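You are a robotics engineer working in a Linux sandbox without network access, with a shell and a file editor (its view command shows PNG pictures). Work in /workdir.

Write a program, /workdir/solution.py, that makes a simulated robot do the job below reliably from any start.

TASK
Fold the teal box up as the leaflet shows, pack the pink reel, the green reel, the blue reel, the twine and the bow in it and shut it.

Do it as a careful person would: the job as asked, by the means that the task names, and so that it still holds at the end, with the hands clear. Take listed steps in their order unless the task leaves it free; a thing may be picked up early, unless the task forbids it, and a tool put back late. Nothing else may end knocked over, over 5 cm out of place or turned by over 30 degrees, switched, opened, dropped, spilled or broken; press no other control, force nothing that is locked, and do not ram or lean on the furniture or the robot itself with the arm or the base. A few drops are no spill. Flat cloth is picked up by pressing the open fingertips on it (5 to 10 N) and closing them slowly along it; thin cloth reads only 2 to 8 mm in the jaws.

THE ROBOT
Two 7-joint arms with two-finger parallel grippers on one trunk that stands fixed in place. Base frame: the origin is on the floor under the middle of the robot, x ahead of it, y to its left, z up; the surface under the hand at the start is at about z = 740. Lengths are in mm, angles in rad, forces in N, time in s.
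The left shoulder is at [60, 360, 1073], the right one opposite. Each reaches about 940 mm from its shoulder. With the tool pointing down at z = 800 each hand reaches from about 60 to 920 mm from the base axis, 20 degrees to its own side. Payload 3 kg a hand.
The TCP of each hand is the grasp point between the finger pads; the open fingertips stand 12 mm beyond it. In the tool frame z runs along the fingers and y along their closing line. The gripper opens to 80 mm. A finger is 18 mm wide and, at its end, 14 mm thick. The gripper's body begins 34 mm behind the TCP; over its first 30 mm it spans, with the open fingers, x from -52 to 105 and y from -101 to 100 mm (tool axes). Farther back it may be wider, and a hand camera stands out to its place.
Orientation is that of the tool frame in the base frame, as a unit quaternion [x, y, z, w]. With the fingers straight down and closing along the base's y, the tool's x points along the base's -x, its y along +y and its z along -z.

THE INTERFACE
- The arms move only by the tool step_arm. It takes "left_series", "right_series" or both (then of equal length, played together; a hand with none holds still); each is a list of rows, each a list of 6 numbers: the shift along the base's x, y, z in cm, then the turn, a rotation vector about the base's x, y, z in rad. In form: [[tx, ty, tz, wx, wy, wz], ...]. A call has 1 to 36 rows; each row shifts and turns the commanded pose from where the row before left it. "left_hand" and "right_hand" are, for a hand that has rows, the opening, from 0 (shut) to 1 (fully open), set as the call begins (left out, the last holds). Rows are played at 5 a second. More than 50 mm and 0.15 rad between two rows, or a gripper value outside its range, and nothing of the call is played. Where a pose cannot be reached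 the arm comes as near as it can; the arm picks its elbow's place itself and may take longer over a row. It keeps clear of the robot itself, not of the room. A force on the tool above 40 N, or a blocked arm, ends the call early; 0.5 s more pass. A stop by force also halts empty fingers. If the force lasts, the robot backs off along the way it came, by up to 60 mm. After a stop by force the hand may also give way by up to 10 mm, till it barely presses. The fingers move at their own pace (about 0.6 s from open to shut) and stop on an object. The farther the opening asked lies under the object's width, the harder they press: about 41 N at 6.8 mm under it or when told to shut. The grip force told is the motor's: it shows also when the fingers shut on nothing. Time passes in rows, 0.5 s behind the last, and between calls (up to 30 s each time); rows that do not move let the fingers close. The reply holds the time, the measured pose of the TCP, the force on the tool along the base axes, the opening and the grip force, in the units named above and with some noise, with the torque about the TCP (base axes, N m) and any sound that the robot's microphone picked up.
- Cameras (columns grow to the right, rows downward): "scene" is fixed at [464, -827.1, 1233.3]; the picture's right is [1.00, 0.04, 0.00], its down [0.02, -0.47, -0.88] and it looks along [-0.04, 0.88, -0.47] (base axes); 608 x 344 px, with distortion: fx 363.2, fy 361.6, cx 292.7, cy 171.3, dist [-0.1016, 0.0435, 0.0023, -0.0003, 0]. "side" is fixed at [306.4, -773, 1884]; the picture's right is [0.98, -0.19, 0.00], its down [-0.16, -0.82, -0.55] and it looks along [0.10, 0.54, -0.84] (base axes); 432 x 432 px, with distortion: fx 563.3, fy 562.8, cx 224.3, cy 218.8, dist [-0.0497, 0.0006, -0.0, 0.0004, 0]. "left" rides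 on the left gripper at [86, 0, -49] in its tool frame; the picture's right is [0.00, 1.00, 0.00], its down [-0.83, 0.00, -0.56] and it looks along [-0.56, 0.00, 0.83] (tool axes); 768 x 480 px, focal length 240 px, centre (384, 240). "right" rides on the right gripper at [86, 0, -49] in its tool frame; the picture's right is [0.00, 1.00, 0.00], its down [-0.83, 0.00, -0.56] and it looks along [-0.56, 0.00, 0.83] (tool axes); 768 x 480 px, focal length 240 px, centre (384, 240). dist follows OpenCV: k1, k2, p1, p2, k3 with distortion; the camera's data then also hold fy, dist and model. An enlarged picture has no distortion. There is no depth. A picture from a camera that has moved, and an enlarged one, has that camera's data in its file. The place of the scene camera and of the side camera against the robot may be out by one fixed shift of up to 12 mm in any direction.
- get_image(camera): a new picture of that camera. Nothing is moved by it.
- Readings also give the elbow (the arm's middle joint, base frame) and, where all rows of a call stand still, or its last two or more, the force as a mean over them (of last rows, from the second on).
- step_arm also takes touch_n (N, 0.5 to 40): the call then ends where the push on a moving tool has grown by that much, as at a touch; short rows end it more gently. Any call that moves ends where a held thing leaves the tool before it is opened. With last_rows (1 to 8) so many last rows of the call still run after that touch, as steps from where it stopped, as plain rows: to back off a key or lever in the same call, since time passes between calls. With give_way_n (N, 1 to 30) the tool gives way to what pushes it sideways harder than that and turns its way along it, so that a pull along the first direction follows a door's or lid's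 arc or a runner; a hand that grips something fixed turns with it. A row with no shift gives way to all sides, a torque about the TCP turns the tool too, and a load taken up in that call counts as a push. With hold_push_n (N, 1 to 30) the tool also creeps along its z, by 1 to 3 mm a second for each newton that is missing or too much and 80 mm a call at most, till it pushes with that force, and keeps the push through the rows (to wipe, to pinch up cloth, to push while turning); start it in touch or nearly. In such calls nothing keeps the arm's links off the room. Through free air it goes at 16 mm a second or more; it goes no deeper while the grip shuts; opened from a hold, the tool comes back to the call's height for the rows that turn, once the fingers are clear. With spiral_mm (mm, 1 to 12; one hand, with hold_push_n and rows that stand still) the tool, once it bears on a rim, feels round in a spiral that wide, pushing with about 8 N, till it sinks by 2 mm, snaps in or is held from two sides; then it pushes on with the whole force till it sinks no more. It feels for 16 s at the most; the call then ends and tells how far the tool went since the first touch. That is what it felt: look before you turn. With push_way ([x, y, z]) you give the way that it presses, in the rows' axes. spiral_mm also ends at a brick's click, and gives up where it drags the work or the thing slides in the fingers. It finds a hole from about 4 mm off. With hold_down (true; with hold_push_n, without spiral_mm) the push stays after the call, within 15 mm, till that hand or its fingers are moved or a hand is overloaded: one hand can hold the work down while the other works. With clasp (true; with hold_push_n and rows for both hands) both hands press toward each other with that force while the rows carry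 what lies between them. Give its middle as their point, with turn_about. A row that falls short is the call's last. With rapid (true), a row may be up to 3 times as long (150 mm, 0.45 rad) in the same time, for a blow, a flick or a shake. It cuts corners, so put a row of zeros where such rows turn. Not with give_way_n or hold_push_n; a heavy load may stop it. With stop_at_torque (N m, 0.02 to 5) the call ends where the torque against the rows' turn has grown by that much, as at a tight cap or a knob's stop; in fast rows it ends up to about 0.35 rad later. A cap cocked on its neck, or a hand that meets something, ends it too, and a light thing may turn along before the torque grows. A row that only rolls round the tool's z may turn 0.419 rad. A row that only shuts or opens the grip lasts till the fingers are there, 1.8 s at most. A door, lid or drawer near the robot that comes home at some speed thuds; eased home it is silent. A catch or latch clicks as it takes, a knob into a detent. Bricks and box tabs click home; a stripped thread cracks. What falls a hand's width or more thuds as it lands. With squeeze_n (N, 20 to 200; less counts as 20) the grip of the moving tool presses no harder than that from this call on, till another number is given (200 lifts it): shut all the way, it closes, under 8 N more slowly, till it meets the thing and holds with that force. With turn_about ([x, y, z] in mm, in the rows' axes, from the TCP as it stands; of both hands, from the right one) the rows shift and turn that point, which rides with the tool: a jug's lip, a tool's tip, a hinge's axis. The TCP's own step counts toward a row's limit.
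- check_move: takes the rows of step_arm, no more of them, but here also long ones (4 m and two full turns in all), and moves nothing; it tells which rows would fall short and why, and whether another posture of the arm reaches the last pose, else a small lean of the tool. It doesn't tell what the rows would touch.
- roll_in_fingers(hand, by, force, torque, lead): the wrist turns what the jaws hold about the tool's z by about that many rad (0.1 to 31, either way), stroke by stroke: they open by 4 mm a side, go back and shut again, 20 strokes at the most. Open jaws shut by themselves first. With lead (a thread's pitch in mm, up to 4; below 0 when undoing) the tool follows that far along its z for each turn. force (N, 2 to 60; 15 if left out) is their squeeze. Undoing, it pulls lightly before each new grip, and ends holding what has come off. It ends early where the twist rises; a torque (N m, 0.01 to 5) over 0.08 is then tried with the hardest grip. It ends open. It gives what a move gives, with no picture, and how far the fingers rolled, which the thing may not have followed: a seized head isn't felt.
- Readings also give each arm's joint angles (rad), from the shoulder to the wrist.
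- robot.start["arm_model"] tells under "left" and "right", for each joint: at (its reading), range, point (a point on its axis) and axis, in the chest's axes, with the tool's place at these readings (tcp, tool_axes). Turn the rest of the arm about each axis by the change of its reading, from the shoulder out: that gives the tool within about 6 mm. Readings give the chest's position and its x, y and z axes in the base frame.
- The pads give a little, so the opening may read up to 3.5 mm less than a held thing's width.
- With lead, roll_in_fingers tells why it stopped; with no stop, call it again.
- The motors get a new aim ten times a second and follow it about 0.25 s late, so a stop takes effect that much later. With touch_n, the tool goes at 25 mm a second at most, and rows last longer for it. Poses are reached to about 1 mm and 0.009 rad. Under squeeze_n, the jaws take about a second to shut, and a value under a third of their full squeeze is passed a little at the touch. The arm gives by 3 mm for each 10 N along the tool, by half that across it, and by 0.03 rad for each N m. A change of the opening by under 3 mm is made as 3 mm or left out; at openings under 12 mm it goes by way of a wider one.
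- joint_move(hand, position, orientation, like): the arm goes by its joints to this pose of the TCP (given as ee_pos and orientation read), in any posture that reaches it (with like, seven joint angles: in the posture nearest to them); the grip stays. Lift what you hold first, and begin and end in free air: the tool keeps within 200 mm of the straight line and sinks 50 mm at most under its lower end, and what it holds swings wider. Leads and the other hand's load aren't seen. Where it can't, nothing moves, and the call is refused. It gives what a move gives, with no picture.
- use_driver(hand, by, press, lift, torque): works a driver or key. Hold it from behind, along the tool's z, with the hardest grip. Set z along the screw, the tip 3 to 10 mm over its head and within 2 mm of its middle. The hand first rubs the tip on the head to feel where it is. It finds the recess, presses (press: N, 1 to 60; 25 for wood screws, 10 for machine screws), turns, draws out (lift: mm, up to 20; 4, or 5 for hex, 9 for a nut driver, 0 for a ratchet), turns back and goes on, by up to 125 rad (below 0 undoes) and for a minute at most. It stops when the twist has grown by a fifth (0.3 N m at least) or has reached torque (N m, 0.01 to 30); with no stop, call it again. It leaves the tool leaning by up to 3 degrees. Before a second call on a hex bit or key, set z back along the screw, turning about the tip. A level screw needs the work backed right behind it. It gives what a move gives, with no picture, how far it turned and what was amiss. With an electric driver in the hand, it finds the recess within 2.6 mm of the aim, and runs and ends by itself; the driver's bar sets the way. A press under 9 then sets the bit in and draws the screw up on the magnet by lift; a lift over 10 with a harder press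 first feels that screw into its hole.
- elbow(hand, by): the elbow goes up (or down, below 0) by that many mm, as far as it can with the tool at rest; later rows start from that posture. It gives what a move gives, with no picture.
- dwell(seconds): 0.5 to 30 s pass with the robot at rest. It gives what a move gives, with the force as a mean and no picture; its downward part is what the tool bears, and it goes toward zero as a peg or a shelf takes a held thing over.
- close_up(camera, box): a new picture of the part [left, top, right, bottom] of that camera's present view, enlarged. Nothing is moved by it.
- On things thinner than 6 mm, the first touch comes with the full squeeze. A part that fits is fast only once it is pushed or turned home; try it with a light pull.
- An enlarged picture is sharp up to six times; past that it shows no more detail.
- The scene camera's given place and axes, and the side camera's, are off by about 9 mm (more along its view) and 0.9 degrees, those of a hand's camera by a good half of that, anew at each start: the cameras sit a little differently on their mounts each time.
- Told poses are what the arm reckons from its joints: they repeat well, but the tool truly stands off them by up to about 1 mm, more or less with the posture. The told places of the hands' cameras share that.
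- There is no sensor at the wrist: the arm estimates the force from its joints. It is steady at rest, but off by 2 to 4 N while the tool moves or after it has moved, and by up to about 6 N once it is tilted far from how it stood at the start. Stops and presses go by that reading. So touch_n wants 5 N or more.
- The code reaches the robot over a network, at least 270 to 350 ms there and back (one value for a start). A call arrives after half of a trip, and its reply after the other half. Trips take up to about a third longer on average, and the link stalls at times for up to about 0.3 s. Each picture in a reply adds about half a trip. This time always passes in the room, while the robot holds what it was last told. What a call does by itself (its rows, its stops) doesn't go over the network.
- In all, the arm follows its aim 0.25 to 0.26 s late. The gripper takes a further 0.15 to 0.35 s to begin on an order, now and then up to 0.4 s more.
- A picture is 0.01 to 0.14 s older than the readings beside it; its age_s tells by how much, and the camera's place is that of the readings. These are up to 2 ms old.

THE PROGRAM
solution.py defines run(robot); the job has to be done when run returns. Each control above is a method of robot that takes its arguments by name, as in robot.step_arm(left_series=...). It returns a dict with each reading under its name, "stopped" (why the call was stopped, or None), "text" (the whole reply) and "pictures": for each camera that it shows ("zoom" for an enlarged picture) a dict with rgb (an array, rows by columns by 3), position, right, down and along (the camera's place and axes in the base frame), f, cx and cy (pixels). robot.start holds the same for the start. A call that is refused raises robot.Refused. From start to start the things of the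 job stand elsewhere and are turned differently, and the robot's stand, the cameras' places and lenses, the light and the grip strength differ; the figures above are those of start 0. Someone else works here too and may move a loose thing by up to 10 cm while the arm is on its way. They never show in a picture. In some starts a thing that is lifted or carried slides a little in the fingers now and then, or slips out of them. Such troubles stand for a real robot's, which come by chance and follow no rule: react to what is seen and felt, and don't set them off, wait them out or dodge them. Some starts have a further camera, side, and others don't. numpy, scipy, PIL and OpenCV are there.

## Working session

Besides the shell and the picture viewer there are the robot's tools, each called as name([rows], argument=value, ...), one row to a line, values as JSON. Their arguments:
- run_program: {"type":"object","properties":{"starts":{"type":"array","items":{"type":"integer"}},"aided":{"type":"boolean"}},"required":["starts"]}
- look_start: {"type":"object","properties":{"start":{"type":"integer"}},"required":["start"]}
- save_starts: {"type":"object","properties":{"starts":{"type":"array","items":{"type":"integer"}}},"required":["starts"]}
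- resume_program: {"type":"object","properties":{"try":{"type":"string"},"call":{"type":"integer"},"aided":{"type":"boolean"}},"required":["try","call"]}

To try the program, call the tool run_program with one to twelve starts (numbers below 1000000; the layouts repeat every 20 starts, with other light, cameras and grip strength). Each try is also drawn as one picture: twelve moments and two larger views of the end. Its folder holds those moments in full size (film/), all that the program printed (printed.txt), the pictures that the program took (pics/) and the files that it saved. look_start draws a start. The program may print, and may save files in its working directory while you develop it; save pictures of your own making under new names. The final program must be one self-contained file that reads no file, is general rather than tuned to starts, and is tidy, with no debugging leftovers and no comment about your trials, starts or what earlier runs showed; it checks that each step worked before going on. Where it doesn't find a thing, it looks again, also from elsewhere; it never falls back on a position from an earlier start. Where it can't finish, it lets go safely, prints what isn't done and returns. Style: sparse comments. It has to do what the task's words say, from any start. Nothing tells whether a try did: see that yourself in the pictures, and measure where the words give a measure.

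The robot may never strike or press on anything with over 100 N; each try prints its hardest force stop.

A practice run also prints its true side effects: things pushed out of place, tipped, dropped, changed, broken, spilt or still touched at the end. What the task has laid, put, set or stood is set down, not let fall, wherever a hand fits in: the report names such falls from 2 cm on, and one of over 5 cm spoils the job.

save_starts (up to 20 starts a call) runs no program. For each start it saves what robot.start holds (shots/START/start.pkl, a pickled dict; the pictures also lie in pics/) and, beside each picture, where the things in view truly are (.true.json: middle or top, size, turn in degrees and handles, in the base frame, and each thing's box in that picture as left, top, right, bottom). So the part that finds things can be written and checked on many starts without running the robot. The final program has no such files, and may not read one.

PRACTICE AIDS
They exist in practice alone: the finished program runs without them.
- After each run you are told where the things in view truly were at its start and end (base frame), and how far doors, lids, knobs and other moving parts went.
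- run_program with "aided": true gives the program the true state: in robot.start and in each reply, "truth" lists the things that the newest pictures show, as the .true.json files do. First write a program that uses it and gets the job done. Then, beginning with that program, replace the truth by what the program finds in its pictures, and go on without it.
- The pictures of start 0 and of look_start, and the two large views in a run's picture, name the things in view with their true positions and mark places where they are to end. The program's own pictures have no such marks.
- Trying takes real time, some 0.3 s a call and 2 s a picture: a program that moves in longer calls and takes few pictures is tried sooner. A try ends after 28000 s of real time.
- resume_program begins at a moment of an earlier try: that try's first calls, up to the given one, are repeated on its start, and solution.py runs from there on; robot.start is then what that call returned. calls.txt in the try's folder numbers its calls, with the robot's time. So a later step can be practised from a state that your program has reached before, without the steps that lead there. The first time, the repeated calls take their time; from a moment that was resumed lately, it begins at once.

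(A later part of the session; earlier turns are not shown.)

```bash
cd /workdir; cat room.py job.py
```

```text
def disc(radius):
    return cv2.getStructuringElement(cv2.MORPH_ELLIPSE, (2 * radius + 1, 2 * radius + 1))


def hull(mask):
    filled = np.zeros(mask.shape, np.uint8)
    if mask.any():
        cv2.fillConvexPoly(filled, cv2.convexHull(cv2.findNonZero(mask.astype(np.uint8))), 1)
    return filled > 0


def largest(mask):
    count, labels, stats, _ = cv2.connectedComponentsWithStats(mask.astype(np.uint8), connectivity=4)
    return labels == 1 + stats[1:, cv2.CC_STAT_AREA].argmax() if count > 1 else labels > 0


def opened(mask, radius):
    return cv2.morphologyEx(mask.astype(np.uint8), cv2.MORPH_OPEN, disc(radius)) > 0


def grown(mask, radius):
    return cv2.dilate(mask.astype(np.uint8), disc(radius)) > 0


class Room:
    """A map of the table. For each cell it tells how far it is to the table's edge, to any thing and to a tall one."""

    CELL, CORNER, SHAPE = 4.0, vec(150, -760), (210, 320)

    def __init__(self, views, box):
        cells = np.stack(np.indices(self.SHAPE), -1) * self.CELL + self.CORNER
        cells = np.concatenate([cells, np.full((*self.SHAPE, 1), TABLE)], -1)
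        slate, carton = np.zeros((2, *self.SHAPE), bool)
        votes = np.zeros(self.SHAPE)
        for view in views:
            pixels = view.project(cells)
            seen = sample(view.open, pixels) > 0.99
            covered = sample(view.draw(box.faces()), pixels) > 0.5
            logs = cv2.GaussianBlur(np.log(view.rgb + 6), (0, 0), 1.0)
            steep = np.hypot(*np.gradient(logs[..., 1]))
            logs = sample(logs, pixels)
            tint = logs - logs[..., 1:2] * (1, 0, 1)
            around = grown(covered, 9) & ~grown(covered, 3) & seen
            if around.sum() < 200:
                continue
            red, light, blue = np.moveaxis(tint - np.median(tint[around], 0), -1, 0)
            plain = opened((np.hypot(red, blue) < 0.09) & (light > -0.7) & (sample(steep, pixels) < 0.02), 2)
            votes += seen * np.where(plain, 1, -1.8)
            slate |= seen & (blue - red > 0.12) & (light < -0.25) & (sample(view.teal, pixels) < TEAL) & ~grown(covered, 2)
            carton |= covered & seen
        table = votes > 0
        share = table.sum(1) / (~grown(carton, 3)).sum(1)
        table[:np.convolve(share, [1] * 5 + [-1] * 5, 'same')[:100].argmax() - 1] = False
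        free = largest(opened(table | grown(carton, 4), 6))
        top = hull(table & free)
        board = grown(hull(largest(opened(slate & top, 3))), 1)
        count, labels = cv2.connectedComponents(opened(top & ~free & ~grown(board, 4), 6).astype(np.uint8))
        tall = np.any([hull(labels == n) for n in range(1, count) if (labels == n).sum() > 400] + [top & False], 0)
        self.to_edge = self.distance(~top)
        self.to_thing = self.distance(opened(top & ~free, 2) | board | tall)
        self.to_tall = self.distance(tall)

    def distance(self, mask):
        outside, inside = (cv2.distanceTransform(m.astype(np.uint8), cv2.DIST_L2, 5) for m in (~mask, mask))
        return self.CELL * (outside - inside)

    def read(self, table, points):
        return sample(table, ((points[..., :2] - self.CORNER) / self.CELL)[..., ::-1], cv2.BORDER_REPLICATE)

    def clearance(self, points):
        """For each row of points (x, y, height), their least distance from the things. Tall things lean back."""
        height = points[..., 2]
        leaning = self.read(self.to_tall, points - height[..., None] * vec(0.55, 0, 0))
        return np.where(height < 34, self.read(self.to_thing, points), leaning).min(-1)


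def at_poses(poses, points):
    """Points of the box's frame for each of the box's poses, as (x, y, height)."""
    x, y, z = np.asarray(points, float).T
    cos, sin = cosd(poses[:, 2:]), sind(poses[:, 2:])
    return np.stack(np.broadcast_arrays(poses[:, :1] + cos * x - sin * y, poses[:, 1:2] + sin * x + cos * y, z), -1)


HAND_CORNERS = np.array([(x, y, -34) for x in (-32, 32) for y in (-100, -50, 0, 50, 100)]
                        + [(98, 0, -37), (-52, 0, -65)] + [(x, y, 12) for x in (-9, 9) for y in (-13, 13)])


def margin(room, poses, stations):
    """For each pose of the box, by how many mm the hands could stand at the stations (hand, TCP, rotation)."""
    margins = []
    for hand, tcp, rot in stations:
        spots = at_poses(poses, [tcp, tcp - 207 * rot[:, 2]])
        reach = np.linalg.norm(spots[:, 1, :2] - (60, 360 * SIDE[hand]), axis=1)
        margins += [reach - 322, 782 - reach, room.clearance(at_poses(poses, tcp + HAND_CORNERS @ rot.T))]
        if tcp[2] < 20:
            margins.append(room.read(room.to_edge, spots)[:, 0] - (4 if tcp[2] < 13 else 50))
    return np.min(margins, 0)


def outline_of(box):
    corners = Box((0, 0, 0), box.angles).placed(*EDGES[:2])[::3]
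    return corners - TABLE * UP


def choose_place(room, box, steps):
    """The pose to slide the box to, at which many of the next steps (stations, range of yaw) can be done; or None."""
    poses = np.stack(np.meshgrid(np.arange(380, 680, 8.0), np.arange(-380, 80, 10.0), np.arange(160, 216, 5.0)), -1).reshape(-1, 3)
    outline = outline_of(box)
    least, count = np.full(len(poses), 18.0), np.zeros(len(poses))
    going = np.flatnonzero(room.clearance(at_poses(poses, outline)) > 5)
    for stations, (low, high) in steps:
        going = going[(low <= poses[going, 2]) & (poses[going, 2] <= high)]
        if not len(going):
            break
        spare = margin(room, poses[going], stations)
        going, spare = going[spare > 4], spare[spare > 4]
        least[going] = np.minimum(least[going], spare)
        count[going] += 1
    merit = 5 * count + least - 0.3 * abs(poses[:, 2] - 180) - 0.03 * np.linalg.norm(poses[:, :2] - box.pose[:2], axis=1)
    allowed = min(room.clearance(at_poses(box.pose[None], outline))[0] - 2, 3)
    for best in np.argsort(-merit):
        if count[best] and room.clearance(at_poses(np.linspace(box.pose, poses[best], 20), outline)).min() >= allowed:
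            return poses[best]
    return None


HOVER, HIGH = 130.0, 350.0
TIP, FINGER, FINGER_HALF = 12.0, 13.0, 8.5


def other(hand):
    return R if hand == L else L


class Job(Rig):
    """The rig with what it has seen. Its work frame is the box's: x toward the robot, y from the front wall to the lid."""

    def __init__(self, robot):
        super().__init__(robot)
        self.mounts = {h: np.zeros(6) for h in (L, R)}
        self.white = {}
        self.box, self.room, self.holding = Box(), None, None

    def view(self, hand):
        picture = self.robot.get_image(camera=hand)['pictures'][hand]
        parts = [finger_spheres(*self.measured(h), self.width(h)) for h in (L, R)]
        parts.append(self.arms[other(hand)].spheres(self.joints(other(hand))))
        return View(picture, self.mounts[hand], [np.concatenate(column) for column in zip(*parts)])

    def within_reach(self, hand, p, radius=760):
        shoulder = self.axes.T @ (vec(60, 360 * SIDE[hand], 0) - self.origin) * (1, 1, 0) + p[2] * UP
        return shoulder + unit(p - shoulder) * np.clip(np.linalg.norm(p - shoulder), 360, radius)

    def take(self, box):
        self.box = box
        box.pose[2] %= 360
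        self.set_frame(*box.pose)

    def slack(self):
        """By how many degrees each crease may stand off its last known angle."""
        return {name: 4.0 if abs(angle) > 3 else 0.7 for name, angle in self.box.angles.items()}

    def look_over(self, ahead=370):
        """Both cameras' views of the whole work place, from high up."""
        self.set_frame(0, 0, 180)
        self.travel({h: [(vec(*self.pos(h)[:2], HIGH), None), (vec(-ahead, -200 * SIDE[h], HIGH), down(0))] for h in (L, R)},
                    {L: 80, R: 80})
        return [self.view(h) for h in (L, R)]

    def find_box(self):
        """Looks for the box all over the table; gives the views that show it."""
        for ahead in (370, 470, 570):
            views = self.look_over(ahead)
            guesses = [box for view in views for box in search_box(view, self.box.angles)]
            fits = [fit_box(views, box, self.slack() if self.room else {}, reaches=(14, 10, 6, 4)) for box in guesses]
            best = max(fits, key=lambda fit: fit.good, default=None)
            if best and best.good > 0.6 * best.bad + 20:
                self.box = best.box
                return views
        raise Trouble('the box was not found')

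    def survey(self):
        """Looks at the flat blank from three sides with each camera, which tells how the cameras sit, and maps the table."""
        views = self.find_box()
        middle = -(self.box.frames()['back'][0] @ vec(0, 70, 0))[:2] - self.box.pose[:2]
        self.travel({h: [(vec(-400, -430 * SIDE[h], HIGH), down(-90 * SIDE[h]))] for h in (L, R)})
        for hand in (L, R):
            s = SIDE[hand]
            self.swing_elbow(hand)
            home = self.aim_pos(hand), self.aim_rot(hand)
            for azimuth, shift, height in ((180, (-50, -30 * s), 310), (90, (20, -130 * s), 190)):
                x, y = middle + shift
                spot = self.within_reach(hand, vec(x, s * min(s * y, 170), height), 700)
                self.travel({hand: [(vec(*spot[:2], 310), down(-s * azimuth)), (spot, None)]})
                views.append(self.view(hand))
            self.travel({hand: [(vec(*spot[:2], 310), None), home]})
        fit = fit_box(views, self.box, {}, list(self.mounts.values()), (14, 10, 6, 3, 3))
        if fit.good < 8 * fit.bad:
            raise Trouble('the views of the flat box do not agree')
        self.take(fit.box)
        self.room = Room(views, self.box)
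        for hand, view in zip((L, R), views[-3::2]):
            drawn = view.draw(self.box.faces())
            self.white[hand] = np.median(view.rgb[grown(drawn, 22) & ~grown(drawn, 8) & (view.open > 0)], 0)

    def look(self, hand, *guesses):
        """Takes the box's place and angles from one picture. Each guess holds angles that may have come about."""
        view = self.view(hand)
        fits = [fit_box([view], Box(self.box.pose, {**self.box.angles, **guess}), {**self.slack(), **dict.fromkeys(guess, 10.0)})
                for guess in guesses or [{}]]
        best = max(fits, key=lambda fit: fit.score + 4 * (fit is fits[0]))
        if not best.sound or np.linalg.norm(best.box.pose[:2] - self.box.pose[:2]) > 18:
            raise Trouble('the box is not where it was')
        self.take(best.box)
        return view

    def stand_by(self, hand, y):
        """Takes the idle hand to its own side, at least as far as y."""
        if (self.aim_pos(hand)[1] - y) * SIDE[hand] > 0:
            self.travel({hand: [(self.within_reach(hand, vec(0, y, 190)), down(-90 * SIDE[hand]))]})

    def come_down(self, hand, p, rot, grip, height=HOVER):
        """Looks at the box from over a place, then sinks to it."""
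        self.hover(hand, p, rot, grip, height)
        self.look(hand)
        self.sink(hand, p, rot)

    def hold(self, hand, tcp, rot, bias=(0, 0), force=24, gap=80):
        """Presses the box to the table with the open fingertips until `release`."""
        if self.holding == (hand, *tcp):
            return
        self.release()
        if self.pos(other(hand))[2] > 100:
            self.stand_by(other(hand), tcp[1] + 230 * SIDE[hand])
        self.come_down(hand, tcp + 7 * UP, rot, gap)
        self.press(hand, bias, force=force)
        self.holding = (hand, *tcp)

    def release(self):
        if self.holding:
            hand, self.holding = self.holding[0], None
            self.rise(hand)

    def slide(self, pose):
        """Drags the box over the table with the fingertips on its lid or base."""
        self.release()
        rot, ends = down(0), np.array([self.box.pose, pose])
        spots = [vec(-45, 185, CARD + TIP)] + [vec(-45, 0, CARD + TIP)] * (abs(self.box.angles['front']) < 5)
        spot = max(spots, key=lambda p: min(margin(self.room, ends, [(R, p, rot)]).min(), 10))
        self.stand_by(L, spot[1] - 330)
        self.come_down(R, spot + 7 * UP, rot, 80)
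        touched = self.touch(R, -UP, 14, step=1.0)
        if touched is None:
            raise Trouble('the box was not felt')
        self.take(Box(pose, self.box.angles))
        self.go(R, (touched, rot, 10), rest=2, hold_push_n=10, push_way=[0, 0, -1])
        self.rise(R)
        self.look(R)

    def let_go(self):
        """Takes both hands up and out of whatever they touch."""
        self.holding = None
        for hand in (L, R) if self.pos(L)[2] > self.pos(R)[2] else (R, L):
            self.sync(hand)
            if self.pos(hand)[2] < 260:
                back = self.aim_pos(hand) - 25 * self.aim_rot(hand)[:, 2]
                self.go(hand, (back, None, 6), (vec(*back[:2], max(back[2] + 30, 190)), None), rest=2)
                self.sync(hand)
```

```bash
cd /workdir; cat steps.py main.py dev.py e.py
```

```text
def station(hand, x, y, z, *attitude):
    return hand, vec(x, y, z), down(*attitude)


def tcp_for(rot, point, way):
    """The TCP that puts the foot of the shut fingers' back that faces `way` at `point`."""
    side = np.sign(rot[:, 1] @ way)
    return point - rot @ vec(0, side * FINGER, TIP) + FINGER_HALF * abs(rot[2, 0]) * UP


def grip_edge(job, hand, rot, edge, out):
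    """Sets the back of the shut fingers against a flat panel's edge, just over the table; gives the TCP there."""
    start = tcp_for(rot, edge + 7 * out, -out)
    job.sink(hand, start + 4 * UP, rot)
    floor = job.touch(hand, -UP, 13, step=0.4)
    if floor is None:
        raise Trouble('the table was not felt')
    start[2] = floor[2] + 1.5
    job.go(hand, (start + 1.5 * UP, rot, 1.5), (start - out, rot, 0.6))
    hit = job.touch(hand, -out, 14, step=0.5, force=5)
    if hit is None:
        raise Trouble("the card's edge was not felt")
    return vec(hit[0], hit[1], floor[2] + 0.3 - 0.7 * out @ job.outward(hand))


def fold_up(job, hand, rot, name, hinge, out, width, over, times):
    """Lifts a flat panel by its edge, then bends it on to `over` degrees with the fingertip."""
    def by_edge(a):
        return pivot + (width - 4 - 0.1 * a) * cosd(a) * out + width * sind(a) * UP

    def by_face(a):
        if a <= 90:
            reach, height = width * cosd(a) + CARD / 2 * sind(a) - 3, max(5.0, width * sind(a) - 11)
        else:
            r = min((width - 12) / sind(a), width - 7)
            reach, height = r * cosd(a) - 1.5 * sind(a), r * sind(a) + CARD / 2 + 1.5 * cosd(a)
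        return pivot + reach * out + height * UP

    pivot = tcp_for(rot, hinge, -out) + 0.8 * UP
    clear = pivot + (width + 7) * out
    job.hover(hand, clear, rot, 0, HOVER)
    job.look(hand)
    if job.box.angles[name] < 14:
        foot = grip_edge(job, hand, rot, hinge + width * out, out)
        pivot = foot - width * out
        job.go(hand, (foot + out, rot, 1), (by_edge(0), rot, 1.7), rest=2)
        job.go(hand, *[(by_edge(a), rot, 3) for a in range(5, 51, 5)], rest=2)
        job.go(hand, *[(by_edge(a) + (50 - a) / 3 * out, rot, 6) for a in (40, 30, 20)], (foot + 5 * out + 5 * UP, rot, 4))
    else:
        job.sink(hand, clear + 5 * UP, rot)
    there = [(by_face(a), rot, 6) for a in range(90, over - 4, 10)] + [(by_face(over), rot, 3)] * 2
    back = [(by_face(a), rot, 8) for a in range(over - 10, 65, -10)]
    job.go(hand, *[(by_face(a), rot, 4) for a in range(20, 90, 10)], *there)
    job.go(hand, *(back + there) * (times - 1), *back, (by_face(70) + 12 * out, rot, 6))
    job.rise(hand)


def nudge_side(job, s):
    """Presses a side that has sagged upright again."""
    rot, start = down(-90, 12, -90), vec(130 * s, -60, 37 + TIP)
    job.come_down(L, start, rot, 0)
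    job.go(L, (start - vec(30 * s, 0, 0), rot, 5), rest=2)
    job.go(L, (start, rot, 5))
    job.rise(L)


class Step:
    """One step of the job: where the hands stand for it, at which yaws of the box it can be done, and the doing."""

    name, stations, yaws = '', [], (160, 205)

    def do(self, job):
        """Gives whether the step is seen to be done."""
        raise NotImplementedError


class Side(Step):
    yaws = (160, 188)

    def __init__(self, s):
        self.s, self.name = s, 'the near side' if s > 0 else 'the far side'
        self.hand = L if s > 0 else R
        self.stations = [station(other(self.hand), -31 * s, 56 * s, 15, 90 * s, 3, 90 * s),
                         station(self.hand, 154 * s, -58 * s, 12, -90 * s)]

    def do(self, job):
        s, name = self.s, ('side', self.s)
        job.hold(*self.stations[0], bias=(1.5 * s, 0), gap=80 if s > 0 else 62)
        fold_up(job, self.hand, self.stations[1][2], name, vec(86.5 * s, -58 * s, 0), vec(s, 0, 0), 47, 166, 2)
        job.look(self.hand, {name: 86, ('front ear', s): -33, ('back ear', s): -33}, {name: 5}, {name: 30}, {name: 55})
        return job.box.angles[name] > 76


class Ear(Step):
    def __init__(self, s, end):
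        self.s, self.end = s, end
        self.crease = ('back ear' if end > 0 else 'front ear', s)
        self.name = 'the %s %s' % ('near' if s > 0 else 'far', self.crease[0])
        self.hand = R if end > 0 else L
        self.yaws = (160, 215 if s > 0 else 205)
        self.stations = [station(L, 0, -79, 64.5, -90, 10, -90) if end > 0 else station(R, 15, 150, 15, 0),
                         station(self.hand, 142 * s, 118 * end, 42, 90 * end, 12, 90 * end)]

    def do(self, job):
        s, end, hand, rot, over = self.s, self.end, self.hand, self.stations[1][2], 170

        def spot(a):
            height = 45 - 12 * min(a, 120) / 120
            hinge = vec(s * (86.5 + height * sind(1.5 if end > 0 else 8)), 78 * end, 0)
            along, face = vec(-s * sind(a), end * cosd(a), 0), vec(s * cosd(a), end * sind(a), 0)
            reach = CARD / 2 + FINGER * abs(cosd(a)) + FINGER_HALF * abs(sind(a))
            return hinge + 40 * along + reach * face + (30 + TIP) * UP

        job.hold(*self.stations[0])
        job.come_down(hand, spot(0) + vec(40 * s, 0, 0), rot, 0)
        back = [(spot(a), rot, 8) for a in range(over - 15, 80, -15)]
        there = [(spot(over), rot, 4)] * 2
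        job.go(hand, *[(spot(a), rot, 6) for a in range(0, over, 15)], *there)
        job.go(hand, *back, *back[::-1], *there, *back, (spot(70), rot, 8))
        job.rise(hand)
        job.look(hand, {self.crease: 94}, {self.crease: -30}, {self.crease: 10})
        return job.box.angles[self.crease] > 70


class Front(Step):
    """Raises the front wall, rolls the inner wall over the ears and presses its tabs home."""

    name, yaws, X = 'the front wall', (163, 205), -25
    stations = [station(R, 40, 92, 15, 0), station(L, X, -202, 12, 180), station(L, X, -240, 48, 180),
                *[station(L, 130 * s, -60, 49, -90, 12, -90) for s in (1, -1)]]

    def do(self, job):
        job.hold(*self.stations[0], bias=(0, -1), force=20)
        if job.box.angles['front'] < 10:
            self.lift(job)
        for s in (1, -1):
            nudge_side(job, s)
        self.roll(job)
        locked = self.lock(job)
        job.rise(L)
        job.look(L, {'front': 90, 'top': 82, 'inner': 97}, {'front': 50, 'top': 50, 'inner': 40})
        return locked

    def lift(self, job):
        out, rot = vec(0, -1, 0), down(180)
        job.hover(L, self.stations[1][1], rot, 0, HOVER)
        job.look(L)
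        foot = grip_edge(job, L, rot, vec(self.X, -181, 0), out)
        pivot = foot - 100.5 * out

        def by_edge(a):
            return pivot + (97.5 - 0.07 * a) * cosd(a) * out + (100.5 - 0.07 * a) * sind(a) * UP

        job.go(L, (foot + out, rot, 1), (by_edge(0), rot, 2.5), rest=2)
        job.go(L, *[(by_edge(a), rot, 4) for a in range(5, 61, 5)], rest=2)
        job.go(L, *[(by_edge(a) + (60 - a) / 2 * out, rot, 8) for a in (50, 40, 30, 20)])
        job.rise(L)
        job.look(L, {'front': 23, 'top': 4, 'inner': 4}, {'front': 3})
        if job.box.angles['front'] < 14:
            raise Trouble('the front wall did not rise')

    def roll(self, job):
        rot = down(180)

        def at(y, z):
            return vec(self.X, y - 25 - FINGER, z + TIP), rot, 4

        def up(a):
            return -81.5 - 100.5 * cosd(a) - 1.5 * sind(a), 1.5 + 100.5 * sind(a) - 1.5 * cosd(a) - (12 - 7 * (a - 30) / 60)

        def over(a):
            r = 48 - 13 * a / 70
            return -82 + r * sind(a) - 1.5 * cosd(a), 48.5 + r * cosd(a) + 5 * sind(a)

        job.come_down(L, at(-185, 36)[0], rot, 50)
        way = [up(a) for a in range(25, 91, 5)] + [over(a) for a in range(10, 71, 10)] + [(-42, 61), (-38, 54), (-35, 46), (-33, 38)]
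        job.go(L, *[at(*p) for p in way], rest=2)

    def lock(self, job):
        """Gives whether the tabs clicked home."""
        rot, heard = down(180), ''
        for gap, z in ((42, 32), (36, 24), (33, 18), (26, 14), (21, 9)):
            job.go(L, (vec(self.X, -84 + gap / 2, z + TIP), rot, 4), grip=gap, rest=1)
        p = vec(self.X, -76, 21)
        try:
            job.go(L, (p, rot, 4), grip=0, rest=5)
            for _ in range(5):
                job.go(L, (p, down(180, 6, 90)), (p, down(180, 4, -90)), rest=3)
                heard += job.last['text']
                if job.width(L) < 11.5:
                    break
            for lean in (4, 8, -4, 8, -4, 9, -4, 10):
                if heard.count('click') < 2:
                    job.go(L, (vec(self.X, -78, 16), down(180, lean, 90), 2), rest=3)
                    heard += job.last['text']
        finally:
            job.go(L, (vec(self.X, -78, 22), rot, 3), grip=30, rest=3)
        return heard.count('click') >= 2


class Flap(Step):
    name, yaws = 'the flap', (160, 186)
    stations = [station(L, 15, 135, 15, 0), station(R, -52, 339, 12, 180, 15, 180)]

    def do(self, job):
        job.hold(*self.stations[0], bias=(0, 1.5))
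        fold_up(job, R, self.stations[1][2], 'flap', vec(-52, 282.5, 0), vec(0, 1, 0), 38, 100, 1)
        job.look(R, {'flap': 52}, {'flap': 5})
        return job.box.angles['flap'] > 35


class Wing(Step):
    def __init__(self, s):
        self.s, self.name = s, 'the near wing' if s > 0 else 'the far wing'
        self.yaws = (165, 215) if s > 0 else (170, 200)
        self.stations = [station(L, 0, 146, 17, -90, 20, -90), station(R, 141 * s, 248, 12, 90)]

    def do(self, job):
        s, name = self.s, ('wing', self.s)
        job.hold(*self.stations[0], gap=70)
        fold_up(job, R, down(90), name, vec(84 * s, 248, 0), vec(s, 0, 0), 36.4, 176, 2)
        job.look(R, {name: 95}, {name: 5}, {name: 30}, {name: 60})
        return job.box.angles[name] > 80


class BackWall(Step):
    """Creases the back wall by carrying the lid up by its flap."""

    name, yaws = 'the back wall', (165, 195)
    stations = [station(L, 0, -78, 65, -90, 25, -90), station(R, 0, 290, 22, 180, 20, 90),
                station(R, 0, 82, 220, 180, 39, -90), station(R, 0, 290, 110, 180, 30, 90)]

    def do(self, job):
        def at(a, shift=0.0, step=8):
            rot = down(180, np.interp(a, (0, 25, 85), (-20, -5, 39)), -90)
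            reach = np.interp(a, (0, 20), (199.5, 197.5))
            return vec(0, 81.5 + reach * cosd(a), 1.5 + reach * sind(a)) + rot @ vec(0, shift, -27), rot, step

        job.release()
        job.stand_by(L, -150)
        first, rot, _ = at(0, 5)
        job.come_down(R, first + 3 * UP, rot, 36)
        try:
            job.go(R, at(0, step=1.5), grip=0, rest=4)
            job.hold(*self.stations[0], force=18)
            job.go(R, *[at(a) for a in range(4, 86, 3)], rest=1)
            job.go(R, *[at(a, step=14) for a in range(81, 36, -4)], rest=1)
        finally:
            job.go(R, (job.aim_pos(R), None), grip=40, rest=4)
        job.go(R, (job.aim_pos(R) + job.aim_rot(R) @ vec(0, 0, -70), None, 10))
        job.release()
        job.box.angles.update(back=32, lid=4)
        job.hover(L, vec(0, -20, 0), down(-90), 80, 200)
        job.look(L, {'back': 32, 'lid': 4}, {'back': 2, 'lid': 2})
        return job.box.angles['back'] > 18


def steps():
    return [Side(1), Side(-1), Ear(1, -1), Ear(-1, -1), Front(), Ear(-1, 1), Ear(1, 1), Flap(), Wing(-1), Wing(1), BackWall()]


def make_room(job, todo):
    """Slides the box to where the next step can be done, unless it lies there."""
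    for _ in range(3):
        step, pose = todo[0], job.box.pose
        if step.yaws[0] - 2 <= pose[2] <= step.yaws[1] + 2 and margin(job.room, pose[None], step.stations)[0] > 0:
            return
        place = choose_place(job.room, job.box, [(step.stations, step.yaws) for step in todo])
        if place is None:
            break
        job.slide(place)
    raise Trouble('there is no room')


def attempt(job, todo):
    """Does the first of the steps, with a fresh look after each mishap."""
    reason = 'it did not stay'
    for _ in range(4):
        try:
            make_room(job, todo)
            if todo[0].do(job):
                return
        except Trouble as trouble:
            reason = trouble
            job.let_go()
            job.find_box()
            job.take(job.box)
    raise Trouble(reason)


# ---- development helpers
import traceback, pickle
SHORT={'right side':('side',1),'left side':('side',-1),'right front ear':('front ear',1),'left front ear':('front ear',-1),'right back ear':('back ear',1),'left back ear':('back ear',-1),'front wall':'front','wall top':'top','inner wall':'inner','back wall':'back','lid':'lid','right lid wing':('wing',1),'left lid wing':('wing',-1),'lid flap':'flap'}
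def sn(k): return k if isinstance(k,str) else ''.join(w[0] for w in k[0].split())+('+' if k[1]>0 else '-')
LOG=open('log.txt','w')
def log(*a): print(*a,file=LOG,flush=True)
def f1(v): return str(np.round(v,1).tolist()).replace(' ','')
class Dev(Job):
    n=0; T=None; calls=0
    def view(s,hand):
        r=s.robot.get_image(camera=hand); picture=r['pictures'][hand]
        parts = [finger_spheres(*s.measured(h), s.width(h)) for h in (L, R)]+[s.arms[other(hand)].spheres(s.joints(other(hand)))]
        sph=[np.concatenate(column) for column in zip(*parts)]; s.T=r.get('truth')
        pickle.dump((hand,{k:v for k,v in picture.items() if k!='rgb'},cv2.imencode('.png',picture['rgb'])[1],sph,s.T,s.box.pose.copy(),dict(s.box.angles),s.mounts[hand].copy(),s.white.get(hand)),open(f'v{s.n:03d}.pkl','wb')); s.n+=1
        return View(picture,s.mounts[hand],sph)
    def look(s,hand,*g):
        old=s.box.pose.copy()
        try: return super().look(hand,*g)
        finally:
            o=f"  look v{s.n-1} {hand[0]} moved{f1(s.box.pose-old)}"
            for t in s.T or []:
                if t['name']=='teal box': o+=' err'+f1([*(s.axes.T@(s.origin-t['centre']))[:2],(s.box.pose[2]-t['yaw']+180)%360-180])
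            for t in s.T or []:
                k=SHORT.get(t['name'][9:])
                if k and 'now' in t and max(abs(t['now']),abs(s.box.angles[k]))>1.5: o+=f" {sn(k)}={t['now']:.0f}/{s.box.angles[k]:.0f}"
            log(o)
    def move(s,ways,grip=None,rest=0,**o):
        why='EXC'
        try:
            why=super().move(ways,grip,rest,**o); return why
        finally:
            ex=[l[:100] for l in s.last['text'].split('\n') if not l.startswith(('stops so far','time','left_','right_','chest','left joints','right joints','stopped'))]
            m=f"    t{s.last['time']:.0f} {traceback.extract_stack()[-3].name}"
            for h in (L,R):
                if h in ways or s.pos(h)[2]<100: m+=f" {h[0].upper() if h in ways else h[0]}{f1(s.pos(h))} e{f1(s.pos(h)-s.aim_pos(h))} F{f1(s.force(h))} g{s.width(h):.0f}"
            log(m,('touch' if why and 'as much as was asked' in why else (s.last['stopped'] or why or '')[:150]),*ex)
    def slide(s,pose):
        log(' SLIDE',f1(s.box.pose),f1(pose)); super().slide(pose)
    def let_go(s):
        import sys
        e=sys.exc_info(); m=f"! t{s.last['time']:.0f} {e[1]} @"+'/'.join(f.name for f in traceback.extract_tb(e[2])[1:4]); log(m); print(m); super().let_go()
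    def save(s,tag):
        pickle.dump((s.box.pose,s.box.angles,s.mounts,s.white,s.room.__dict__,s.holding,s.aim),open(f'state_{tag}.pkl','wb'))
    def load(s,path):
        pose,ang,s.mounts,s.white,d,s.holding,s.aim=pickle.load(open(path,'rb')); s.room=Room.__new__(Room); s.room.__dict__=d; s.take(Box(pose,ang))
def work(g,todo,n0=0):
    for k in range(len(todo)):
        g.save(n0+k); log('STEP',n0+k,todo[k].name,'t%.0f'%g.last['time'],f1(g.box.pose)); attempt(g,todo[k:])
def run(robot):
    g=Dev(robot)
    try: main(g); print('DONE t%.0f'%g.last['time'])
    except Trouble as e: print('TROUBLE',e,'t%.0f'%g.last['time'],traceback.format_exc().split('\n')[-8:-3:2])
def main(g):
    g.survey(); work(g,steps())
```

```bash
cd /workdir; cat old/steps_060.py; cat off.py lk.py bench.py t5.py mont.py; nproc; free -g
```

```text
CARD = 3.0
TIP = 12.0
FINGER = 13.0
FINGER_HALF = 8.5


def tcp_for(rot, point, way, gap=0.0):
    """The TCP that puts the foot of the finger's back that faces `way` at `point`."""
    side = np.sign(rot[:, 1] @ way)
    low = FINGER_HALF * abs(rot[2, 0])
    return point - rot @ vec(0, side * (gap / 2 + FINGER), TIP) + low * UP


def grip_edge(rig, hand, rot, edge, out, gap=0):
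    """Sets the back of the shut fingers against a flat panel's edge, just over the table."""
    start = tcp_for(rot, edge + 7 * out, -out, gap)
    rig.come_down(hand, start + 4 * UP, rot, gap)
    floor = rig.touch(hand, -UP, 13, step=0.4)
    if floor is None:
        raise Trouble('the table was not felt')
    start[2] = floor[2] + 1.5
    rig.go(hand, (start + 1.5 * UP, rot, 1.5), (start - out, rot, 0.6))
    hit = rig.touch(hand, -out, 14, step=0.5, force=5)
    if hit is None:
        return None
    return vec(hit[0], hit[1], floor[2] + 0.3 - 0.7 * out @ rig.outward(hand))


def fold_up(rig, hand, rot, hinge, out, width, over, times=2):
    """Lifts a flat panel by its edge, then bends it on to `over` degrees with the fingertip."""
    foot = grip_edge(rig, hand, rot, hinge + width * out, out)
    if foot is None:
        return False
    pivot = foot - width * out

    def by_edge(a):
        return pivot + (width - 4 - 0.1 * a) * cosd(a) * out + width * sind(a) * UP

    def by_face(a):
        if a <= 90:
            reach, height = width * cosd(a) + CARD / 2 * sind(a) - 3, max(5.0, width * sind(a) - 11)
        else:
            r = min((width - 12) / sind(a), width - 7)
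            reach, height = r * cosd(a) - 1.5 * sind(a), r * sind(a) + CARD / 2 + 1.5 * cosd(a)
        return pivot + reach * out + height * UP

    rig.go(hand, (foot + out, rot, 1), (by_edge(0), rot, 1.7), rest=2)
    rig.show([hand], 'pushed %s' % foot.round(1))
    rig.go(hand, *[(by_edge(a), rot, 3) for a in range(5, 51, 5)], rest=2)
    rig.show([hand], 'lifted')
    rig.go(hand, *[(by_edge(a) + (50 - a) / 3 * out, rot, 6) for a in (40, 30, 20)], (foot + 5 * out + 5 * UP, rot, 4),
           *[(by_face(a), rot, 4) for a in range(20, 90, 10)])
    there = [(by_face(a), rot, 6) for a in range(90, over - 4, 10)] + [(by_face(over), rot, 3)] * 2
    back = [(by_face(a), rot, 8) for a in range(over - 10, 65, -10)]
    rig.go(hand, *there)
    rig.show([hand]); rig.snap('max')
    rig.go(hand, *(back + there) * (times - 1), *back, (by_face(70) + 12 * out, rot, 6))
    return True


def stand_by(rig, hand, y):
    """Takes the idle hand to its own side of the work."""
    p = rig.aim_pos(hand)
    if (p[1] - y) * (1 if hand == R else -1) < 0:
        rig.travel({hand: [(vec(0, y, max(p[2], 140)), down(90 if hand == R else -90))]})


def hold(rig, hand, rot, x, y, bias=(0, 0), top=CARD, force=24, gap=80):
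    stand_by(rig, *((R, y + 230) if hand == L else (L, y - 230)))
    spot = vec(x, y, top + TIP)
    rig.come_down(hand, spot + 7 * UP, rot, gap)
    rig.press(hand, bias, force=force)
    rig.true_frame(); rig.show([hand], 'held')


def fold_side(rig, s, gap):
    out = vec(s, 0, 0)
    rot = down(90)
    hold(rig, L, down(-90, 3, -90), -31 * s, -56, (1.5 * s, 0), gap=gap)
    fold_up(rig, R, rot, vec(86.5 * s, 56, 0), out, 47, 166, 2)
    rig.snap('rest')
    rig.rise(R)
    rig.rise(L)
    rig.snap('free')


def fold_ear(rig, hand, s, end, tilt=8.0, over=170):
    """Sweeps the ear at the corner (s, end) round with the shut fingers."""
    rot = down(90 * end, 12, 90 * end)

    def spot(a, r=40.0):
        height = 45 - 12 * min(a, 120) / 120
        hinge = vec(s * (86.5 + height * sind(tilt)), 78 * end, 0)
        along = vec(-s * sind(a), end * cosd(a), 0)
        face = vec(s * cosd(a), end * sind(a), 0)
        reach = CARD / 2 + FINGER * abs(cosd(a)) + FINGER_HALF * abs(sind(a))
        return hinge + r * along + reach * face + (30 + TIP) * UP

    start = spot(0) + vec(40 * s, 0, 0)
    rig.come_down(hand, start, rot, 0)
    back = [(spot(a), rot, 8) for a in range(over - 15, 80, -15)]
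    there = [(spot(over), rot, 4)] * 2
    rig.go(hand, *[(spot(a), rot, 6) for a in range(0, over, 15)], *there)
    rig.show([hand]); rig.snap('ear max')
    rig.go(hand, *back, *back[::-1], *there, *back, (spot(70), rot, 8))
    rig.rise(hand)


def raise_front(rig):
    out, rot, x = vec(0, -1, 0), down(180), -15
    foot = grip_edge(rig, L, rot, vec(x, -182, 0), out)
    pivot = foot - 100.5 * out

    def by_edge(a):
        return pivot + (97.5 - 0.07 * a) * cosd(a) * out + (100.5 - 0.07 * a) * sind(a) * UP

    rig.go(L, (foot + out, rot, 1), (by_edge(0), rot, 2.5), rest=2)
    rig.go(L, *[(by_edge(a), rot, 4) for a in range(5, 61, 5)], rest=2)
    rig.show([L]); rig.snap('lifted')
    rig.go(L, *[(by_edge(a) + (60 - a) / 2 * out, rot, 8) for a in (50, 40, 30, 20)], rest=2)
    rig.snap('rest')
    rig.rise(L)


def stand_side(rig, hand, s, end):
    rot = down(90 * end, 12, 90 * end)
    start = vec(130 * s, 60 * end, 37 + TIP)
    rig.come_down(hand, start, rot, 0)
    rig.go(hand, (vec(100 * s, start[1], start[2]), rot, 5), rest=2)
    rig.go(hand, (start, rot, 5))
    rig.rise(hand)


def roll_front(rig):
    rot, x = down(180), -15

    def at(y, z, gap=50):
        return vec(x, y - gap / 2 - FINGER, z + TIP), rot, 4

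    def over(a):
        r = 48 - 13 * a / 70
        return -82 + r * sind(a) - 1.5 * cosd(a), 48.5 + r * cosd(a) + 5 * sind(a)

    def up(a):
        return -81.5 - 100.5 * cosd(a) - 1.5 * sind(a), 1.5 + 100.5 * sind(a) - 1.5 * cosd(a) - (12 - 7 * (a - 30) / 60)

    rig.come_down(L, at(-185, 36)[0], rot, 50)
    for way in ([up(a) for a in range(25, 91, 5)], [over(10), over(20)], [over(30), over(40)], [over(50), over(60)],
                [over(70), (-42, 61)], [(-38, 54)], [(-35, 46)], [(-33, 38)]):
        why = rig.go(L, *[at(*p) for p in way], rest=2)
        rig.show(); rig.snap(str(np.round(way[-1])), half=130)
        if why:
            raise Trouble(why)


def pinch_front(rig):
    rot, p = down(180), vec(-15, -78, 34)
    rig.come_down(L, p, rot, 34)
    rig.go(L, (p, rot), grip=0, rest=5)
    return p, rot


def slide_tray(rig, x, y, yaw):
    p, rot = pinch_front(rig)
    rig.set_frame(x, y, yaw)
    rig.go(L, (p + 0.5 * UP, rot, 10), rest=2)
    rig.go(L, (p, rot), grip=34, rest=4)
    rig.rise(L)


def fold_back_ears(rig):
    hold(rig, L, down(-90, 10, -90), 0, -79, top=52.5)
    for s in (1, -1):
        fold_ear(rig, R, s, 1, tilt=1.5)
        rig.snap('rest')
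    rig.rise(L)


def fold_flap(rig):
    hold(rig, L, down(0), 15, 135, (0, 1.5))
    fold_up(rig, R, down(180, 15, 180), vec(-52, 281, 0), vec(0, 1, 0), 38, 100, 1)
    rig.snap('rest')
    rig.rise(R)
    rig.rise(L)


def fold_wings(rig):
    hold(rig, L, down(-90, 20, -90), 0, 146, gap=70, top=5)
    for s in (1, -1):
        rig.true_frame()
        fold_up(rig, R, down(90), vec(82.6 * s, 248, 0), vec(s, 0, 0), 36.4, 176, 2)
        rig.snap('rest')
        rig.rise(R)
    rig.rise(L)


def on_lid(wall, lid, s, off=CARD / 2):
    """The point `s` from the hinge and `off` outside the lid, for these angles of back wall and lid."""
    e = wall + lid
    return vec(0, 81.5 + 47.4 * cosd(wall) + s * cosd(e) + off * sind(e), 1.5 + 47.4 * sind(wall) + s * sind(e) - off * cosd(e))


def poke(wall, lid, s, off=0.0, step=6):
    """The way point at which the right hand's fingertips bear on the lid from outside."""
    rot = down(90, 35, 90)
    side = np.clip((wall + lid - 145) / 8, -1, 1)
    return on_lid(wall, lid, s, CARD / 2 + 3 + off) - rot @ vec(5.5 * side, 0, TIP - 3), rot, step


def raise_back(rig):
    def at(a, shift=0.0, step=8):
        rot = down(180, np.interp(a, (0, 25, 85), (-20, -5, 39)), -90)
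        reach = np.interp(a, (0, 20), (199.5, 197.5))
        return vec(0, 81.5 + reach * cosd(a), 1.5 + reach * sind(a)) + rot @ vec(0, shift, -27), rot, step

    first = at(0, 5)
    rig.come_down(R, first[0] + 3 * UP, first[1], 36)
    rig.snap('round', cam='scene', half=280)
    rig.go(R, at(0, step=1.5), grip=0, rest=4)
    rig.show(); rig.snap('pinched', cam='right')
    hold(rig, L, down(-90, 25, -90), 0, -78, top=53, force=18)
    rig.go(R, *[at(a) for a in range(4, 86, 3)], rest=1)
    rig.show(); rig.snap('top', cam='right')
    rig.go(R, *[at(a, step=14) for a in range(81, 36, -4)], rest=1)
    rig.go(R, at(37), grip=40, rest=4)
    rig.go(R, (rig.aim_pos(R) + rig.aim_rot(R) @ vec(0, 0, -70), None, 10))
    rig.snap('rest', cam='right')
    rig.rise(L)


def push_lid(e, off=0.0, step=6):
    """The right hand's way point with its front finger on the lid, which stands at `e` degrees."""
    rot = down(180, 30, 90)
    lid = np.interp(e, (36, 100, 115, 180), (6, 14, 25, 90))
    if e < 150:
        s, edge = np.interp(e, (108, 133, 150), (141, 88, 85)), 40 + FINGER
    else:
        s, edge = np.interp(e, (150, 158, 161, 180), (72, 72, 71.5, 67.5)), 40
    return on_lid(e - lid, lid, s, CARD / 2 + off) - rot @ vec(0, -edge, TIP), rot, step


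def shut_lid(rig):
    hold(rig, L, down(-90, 35, -90), 0, -78, top=56, force=18)
    first = push_lid(24)
    rig.come_down(R, first[0] + vec(0, 45, 0), first[1], 80, height=200)
    rig.go(R, first)
    for a, b in ((27, 109), (111, 134)):
        rig.go(R, *[push_lid(e) for e in range(a, b, 3)], rest=1)
        rig.show(); rig.snap(str(b), cam='left'); rig.snap(cam='scene', say=False, half=260)
    rot = down(-90, 20, -90)
    rig.move({L: [(rig.aim_pos(L) + 20 * UP, None, 8), (vec(0, -140, 95), rot)]}, {L: 30}, rest=2)
    rig.sync(L)
    rig.snap('left off', cam='left')
    rig.go(R, *[push_lid(e, -1, 4) for e in range(135, 162, 2)], rest=1)
    rig.show(); rig.snap('161', cam='left'); rig.snap(cam='scene', say=False)

    def tuck(e, way, r=32.0, off=0.0, step=2.5):
        along = vec(0, cosd(way), sind(way))
        face = vec(0, sind(way), -cosd(way))
        return on_lid(90, e - 90, 152, 0) + r * along + (CARD / 2 + off) * face - rot @ vec(-7.5, 0, TIP - 1), rot, step

    rig.go(L, tuck(161, 212, off=16, step=10))
    for a, b in ((206, 231), (234, 251), (254, 265)):
        rig.go(L, *[tuck(161, w, off=-(w - 206) / 15) for w in range(a, b, 4)], rest=1)
        rig.show(); rig.snap(str(b), cam='left')
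    end = tuck(167.5, 263, 25, -4)
    rig.move({L: [(*end[:2], np.linalg.norm(end[0] - rig.aim_pos(L)) / 6.9)], R: [push_lid(e, -1, 9) for e in np.linspace(161, 167.5, 8)[1:]]}, rest=2)
    rig.show(); rig.snap('in', cam='left')
    rig.go(L, (rig.aim_pos(L) + vec(0, -20, 2), None, 3), (vec(0, -130, 95), None))
    rig.snap('let go', cam='left')
    rig.go(R, *[push_lid(e, -3, 2) for e in range(168, 181, 2)], rest=2)
    rig.show([R]); rig.snap('180', cam='left')
    rig.go(R, push_lid(180, -8, 2), rest=2)
    rig.show([R]); rig.snap('pressed', cam='left')
    rig.go(R, (rig.aim_pos(R) + vec(0, 4, 0), None, 2), (rig.aim_pos(R) + vec(0, 6, 25), None, 3), rest=4)
    rig.show([R]); rig.snap('eased', cam='left'); rig.snap(cam='scene')
import pickle,glob,json,sys,time
for f in ('core','kin','vis','room'): exec(open(f'/workdir/{f}.py').read())
np.set_printoptions(precision=2,suppress=True,linewidth=170)
def loadv(path,mounts=None):
    hand,cam,png,sph,truth=pickle.load(open(path,'rb'))[:5]
    cam=dict(cam,rgb=cv2.imdecode(png,1))
    v=View(cam,(mounts or {}).get(hand,np.zeros(6)),sph); v.hand=hand; v.truth=truth; v.raw=cam['rgb']
    return v
def startv(s,hand):
    S=pickle.load(open(f'/workdir/shots/{s}/start.pkl','rb'))
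    other=R if hand==L else L
    pose=lambda h:(np.array(S[h+'_ee_pos']),Rot.from_quat(S[h+'_orientation']).as_matrix())
    parts=[finger_spheres(*pose(h),80) for h in (L,R)]+[Arm(S,other).spheres(np.array(S[other+'_joint angles']))]
    v=View(S['pictures'][hand],np.zeros(6),[np.concatenate(c) for c in zip(*parts)]); v.hand=hand; v.raw=S['pictures'][hand]['rgb']
    return v
def save(ims,cols,name='pics/m.png'):
    ims=[np.ascontiguousarray(i) for i in ims]
    while len(ims)%cols: ims.append(np.zeros_like(ims[0]))
    cv2.imwrite(name,np.vstack([np.hstack(ims[i:i+cols]) for i in range(0,len(ims),cols)])[...,::-1])
def truth(s):
    return {t['name']:t for f in glob.glob(f'/workdir/shots/{s%20}/pics/*.true.json') for t in json.load(open(f))['things']}
def tbox(s):
    b=truth(s)['teal box']; return Box((*b['centre'][:2],b['yaw']))
def roompic(room,s=None):
    im=np.zeros((*room.SHAPE,3),np.uint8); im[room.to_edge>0]=(170,170,170); im[room.to_thing==0]=(60,60,220); im[room.to_tall==0]=(220,60,60)
    if hasattr(room,'dbg'): im[room.dbg[2]]=im[room.dbg[2]]//2+np.array((0,70,70),np.uint8)
    if s is not None:
        T=truth(s)
        for n,col in (('box leaflet',(255,255,0)),('gift wrap work board',(0,255,0))):
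            if n not in T: continue
            t=T[n]; c=vec(*t['centre'][:2]); r=turn(UP,t['yaw'])[:2,:2]
            P=np.array([c+r@(vec(a,b)*t['size'][:2]/2) for a,b in ((1,1),(1,-1),(-1,-1),(-1,1))])
            cv2.polylines(im,[np.round((P-room.CORNER)/4)[:,::-1].astype(np.int32)],True,col)
    return np.ascontiguousarray(im[::-1,::-1])
SURV={s:f'runs/061_start{s}' for s in (40,43,44,47,48,51,52,54,56,57,58,59)}; SURV.update({21:'runs/060_start21',26:'runs/060_start26'})
def survey(s):
    mounts={h:np.zeros(6) for h in (L,R)}
    vs=[loadv(f,mounts) for f in sorted(glob.glob(SURV[s]+'/v00[0-5].pkl'))]
    f=fit_box(vs,tbox(s),{},list(mounts.values()),(14,10,6,3,3)); box,q=f.box,f.good/(f.good+f.bad)
    return vs,box,q,mounts
def loadlook(run,n):
    hand,cam,png,sph,truth,pose,ang,mount,white=pickle.load(open(glob.glob(f'/workdir/runs/{run}*')[0]+f'/v{n:03d}.pkl','rb'))
    cam=dict(cam,rgb=cv2.imdecode(png,1)); v=View(cam,mount,sph); v.hand=hand; v.truth=truth; v.raw=cam['rgb']; v.white=white
    return v,Box(pose,ang)
def slack_of(b): return {n:4.0 if abs(a)>3 else 0.7 for n,a in b.angles.items()}
def overlay(v,box,gain=1.5):
    im=np.clip(v.raw*gain,0,255).astype(np.uint8); im[v.open==0]//=2
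    for f in box.faces()[::2]: cv2.polylines(im,[np.round(v.project(f)*16).astype(np.int32)],True,(255,255,0),1,cv2.LINE_AA,4)
    (o,p,pix,n),t=match_outline(v,box,3)
    for u in pix: cv2.circle(im,tuple(np.round(u).astype(int).tolist()),2,(255,0,0),-1)
    return im
exec(open('off.py').read())
ims=[]
for a in sys.argv[2:]:
    v,b=loadlook(sys.argv[1],int(a.rstrip('r'))); f=fit_box([v],b,slack_of(b)); print(a,f.good,f.bad,(f.box.pose-b.pose))
    ims.append(np.clip(v.raw*1.5,0,255).astype(np.uint8)[:400] if a[-1]=='r' else overlay(v,f.box)[:400])
save(ims,2 if len(ims)>1 else 1)
exec(open('off.py').read())
import collections
SHORT={'right side':('side',1),'left side':('side',-1),'right front ear':('front ear',1),'left front ear':('front ear',-1),'right back ear':('back ear',1),'left back ear':('back ear',-1),'front wall':'front','wall top':'top','inner wall':'inner','back wall':'back','lid':'lid','right lid wing':('wing',1),'left lid wing':('wing',-1),'lid flap':'flap'}
def cases(run,lo=6,hi=999):
    out=[]
    for f in sorted(glob.glob(f'runs/{run}/v*.pkl'))[lo:hi]:
        n=int(f[-7:-4]); v,b=loadlook(run,n); T={t['name']:t for t in v.truth or []}
        if 'teal box' not in T or v.told[0][2]>1100: continue
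        ang={SHORT[k[9:]]:t['now'] for k,t in T.items() if k[9:] in SHORT and 'now' in t}
        out.append((n,v,Box((*T['teal box']['centre'][:2],T['teal box']['yaw']%360),{**b.angles,**ang}),ang))
    for i,(n,v,b,ang) in enumerate(out):
        for k in ANGLES:
            if k not in ang:
                nx=[c[3][k] for c in out[i+1:i+3] if k in c[3]]; pv=[c[3][k] for c in out[:i] if k in c[3]]
                nb=[c[2].angles[k] for c in out[i+1:i+2]]
                if pv and abs(pv[-1]-b.angles[k])<9: b.angles[k]=pv[-1]
                elif nx and abs(nx[0]-b.angles[k])<9: b.angles[k]=nx[0]
    return out
def bench(C,play,rng,verbose=False,**kw):
    E=[];A=collections.defaultdict(list);Q=[]
    for n,v,b,ang in C:
        b0=Box(b.pose+rng.normal(0,1,3)*(2,2,.7),{k:a+rng.normal()*3*(abs(a)>3) for k,a in b.angles.items()})
        f=fit_box([v],b0,slack_of(b),play=play,**kw); e=np.r_[turn(UP,b.pose[2])[:2,:2].T@(f.box.pose-b.pose)[:2],(f.box.pose-b.pose)[2]]
        E.append(e); Q.append(f.good/(f.good+f.bad))
        for k,a in ang.items():
            if abs(a)>3: A[k if isinstance(k,str) else k[0]].append(f.box.angles[k]-a)
        if verbose and (np.abs(e[:2]).max()>2.5 or Q[-1]<.68): print('  ',n,e,f.good,f.bad)
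    print('rms',np.sqrt(np.mean(np.square(E),0)),'max',np.abs(E).max(0),'share',np.percentile(Q,[0,10,50]),' '.join(f'{k}:{np.mean(a):.1f}±{np.std(a):.1f}' for k,a in A.items()))
if __name__=='__main__':
    C=cases('062_start47',8,34)+cases('062_start44',10)+cases('062_start59')
    for W,play in ((.25,10),(.25,3),(.06,10),(.06,3),(.03,3)): bench(C,play,np.random.default_rng(0),W==.06 and play==3)
exec(open('off.py').read())
C=pickle.load(open('rooms.pkl','rb'))
def S(*a): return [(h,vec(*p),r) for h,p,r in a]
lean=down(-90,12,-90)
OPS=[('near',S((R,(-31,56,15),down(90,3,90)),(L,(154,-56,12),down(-90))),(160,188),{('side',1):86,('back ear',1):-35}),
('far',S((L,(31,-56,15),down(-90,3,-90)),(R,(-154,56,12),down(90))),(160,188),{('side',-1):86}),
('ears',S((R,(15,150,15),down(0)),*[(L,(145*s,-118,42),lean) for s in (1,-1)]),(160,205),{('front ear',1):94,('front ear',-1):94}),
('front',S((R,(40,92,15),down(0)),(L,(-25,-202,12),down(180)),(L,(-25,-240,48),down(180)),*[(L,(130*s,-60,49),lean) for s in (1,-1)]),(165,205),{'front':90,'top':82,'inner':97}),
('fbear',S((L,(0,-79,64),down(-90,10,-90)),(R,(-142,118,42),down(90,12,90))),(160,205),{('back ear',-1):94}),
('nbear',S((L,(0,-79,64),down(-90,10,-90)),(R,(142,118,42),down(90,12,90))),(160,215),{('back ear',1):94}),
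('flap',S((L,(15,135,15),down(0)),(R,(-52,339,12),down(180,15,180))),(160,186),{'flap':52}),
('fwing',S((L,(0,146,17),down(-90,20,-90)),(R,(-140,248,12),down(90))),(170,200),{('wing',-1):95}),
('nwing',S((L,(0,146,17),down(-90,20,-90)),(R,(140,248,12),down(90))),(165,215),{('wing',1):95}),
('back',S((L,(0,-78,65),down(-90,25,-90)),(R,(0,290,22),down(180,20,90)),(R,(0,82,220),down(180,39,-90)),(R,(0,290,110),down(180,30,90))),(165,195),{})]
for s,(d,pose,m) in C.items():
    room=Room.__new__(Room); room.__dict__=d; box=Box(pose); box.pose[2]%=360; o=[]; t=time.time()
    for i,(n,st,(lo,hi),ang) in enumerate(OPS):
        mg=margin(room,box.pose[None],st)[0]
        if mg<0 or not lo<=box.pose[2]<=hi:
            way=choose_place(room,box,[o_[1:3] for o_ in OPS[i:]])
            if way is None: o.append(f'[{n} NONE]'); break
            box.pose=way; o.append(str(box.pose.astype(int).tolist()).replace(' ','')); mg=margin(room,box.pose[None],st)[0]
        o.append(f'{n}{mg:.0f}'); box.angles.update(ang)
    print(s,' '.join(o),f'{time.time()-t:.1f}s')
import sys,cv2,numpy as np,glob,os
# usage: mont.py run cols width [indices of non-start pics]
run=sorted(glob.glob('runs/*'))[-1] if sys.argv[1]=='L' else glob.glob(f'runs/{int(sys.argv[1]):03d}_*')[0]
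cols=int(sys.argv[2]); w=int(sys.argv[3])
fs=[f for f in sorted(glob.glob(run+'/pics/*.png')) if not os.path.basename(f).startswith('000')]
if len(sys.argv)>4:
    sel=[]
    for a in sys.argv[4:]:
        if ':' in a:
            i,j=a.split(':'); sel+=fs[(int(i) if i else None):(int(j) if j else None)]
        else: sel.append(fs[int(a)])
    fs=sel
ims=[]
for f in fs:
    im=cv2.imread(f); im=cv2.resize(im,(w,int(im.shape[0]*w/im.shape[1])),interpolation=cv2.INTER_AREA)
    im=np.clip(im*1.25,0,255).astype('u1')
    cv2.putText(im,os.path.basename(f)[:-4],(2,12),0,0.45,(0,0,255),1); ims.append(im)
rows=[]
for i in range(0,len(ims),cols):
    r=ims[i:i+cols]; h=max(x.shape[0] for x in r)
    r=[np.pad(x,((0,h-x.shape[0]),(0,0),(0,0))) for x in r]; r=np.hstack(r)
    rows.append(np.pad(r,((0,0),(0,cols*w-r.shape[1]),(0,0))))
cv2.imwrite('pics/m.png',np.vstack(rows)); print(run,len(fs))
2
               total        used        free      shared  buff/cache   available
Mem:               3           0           3           0           0           3
Swap:              0           0           0
```

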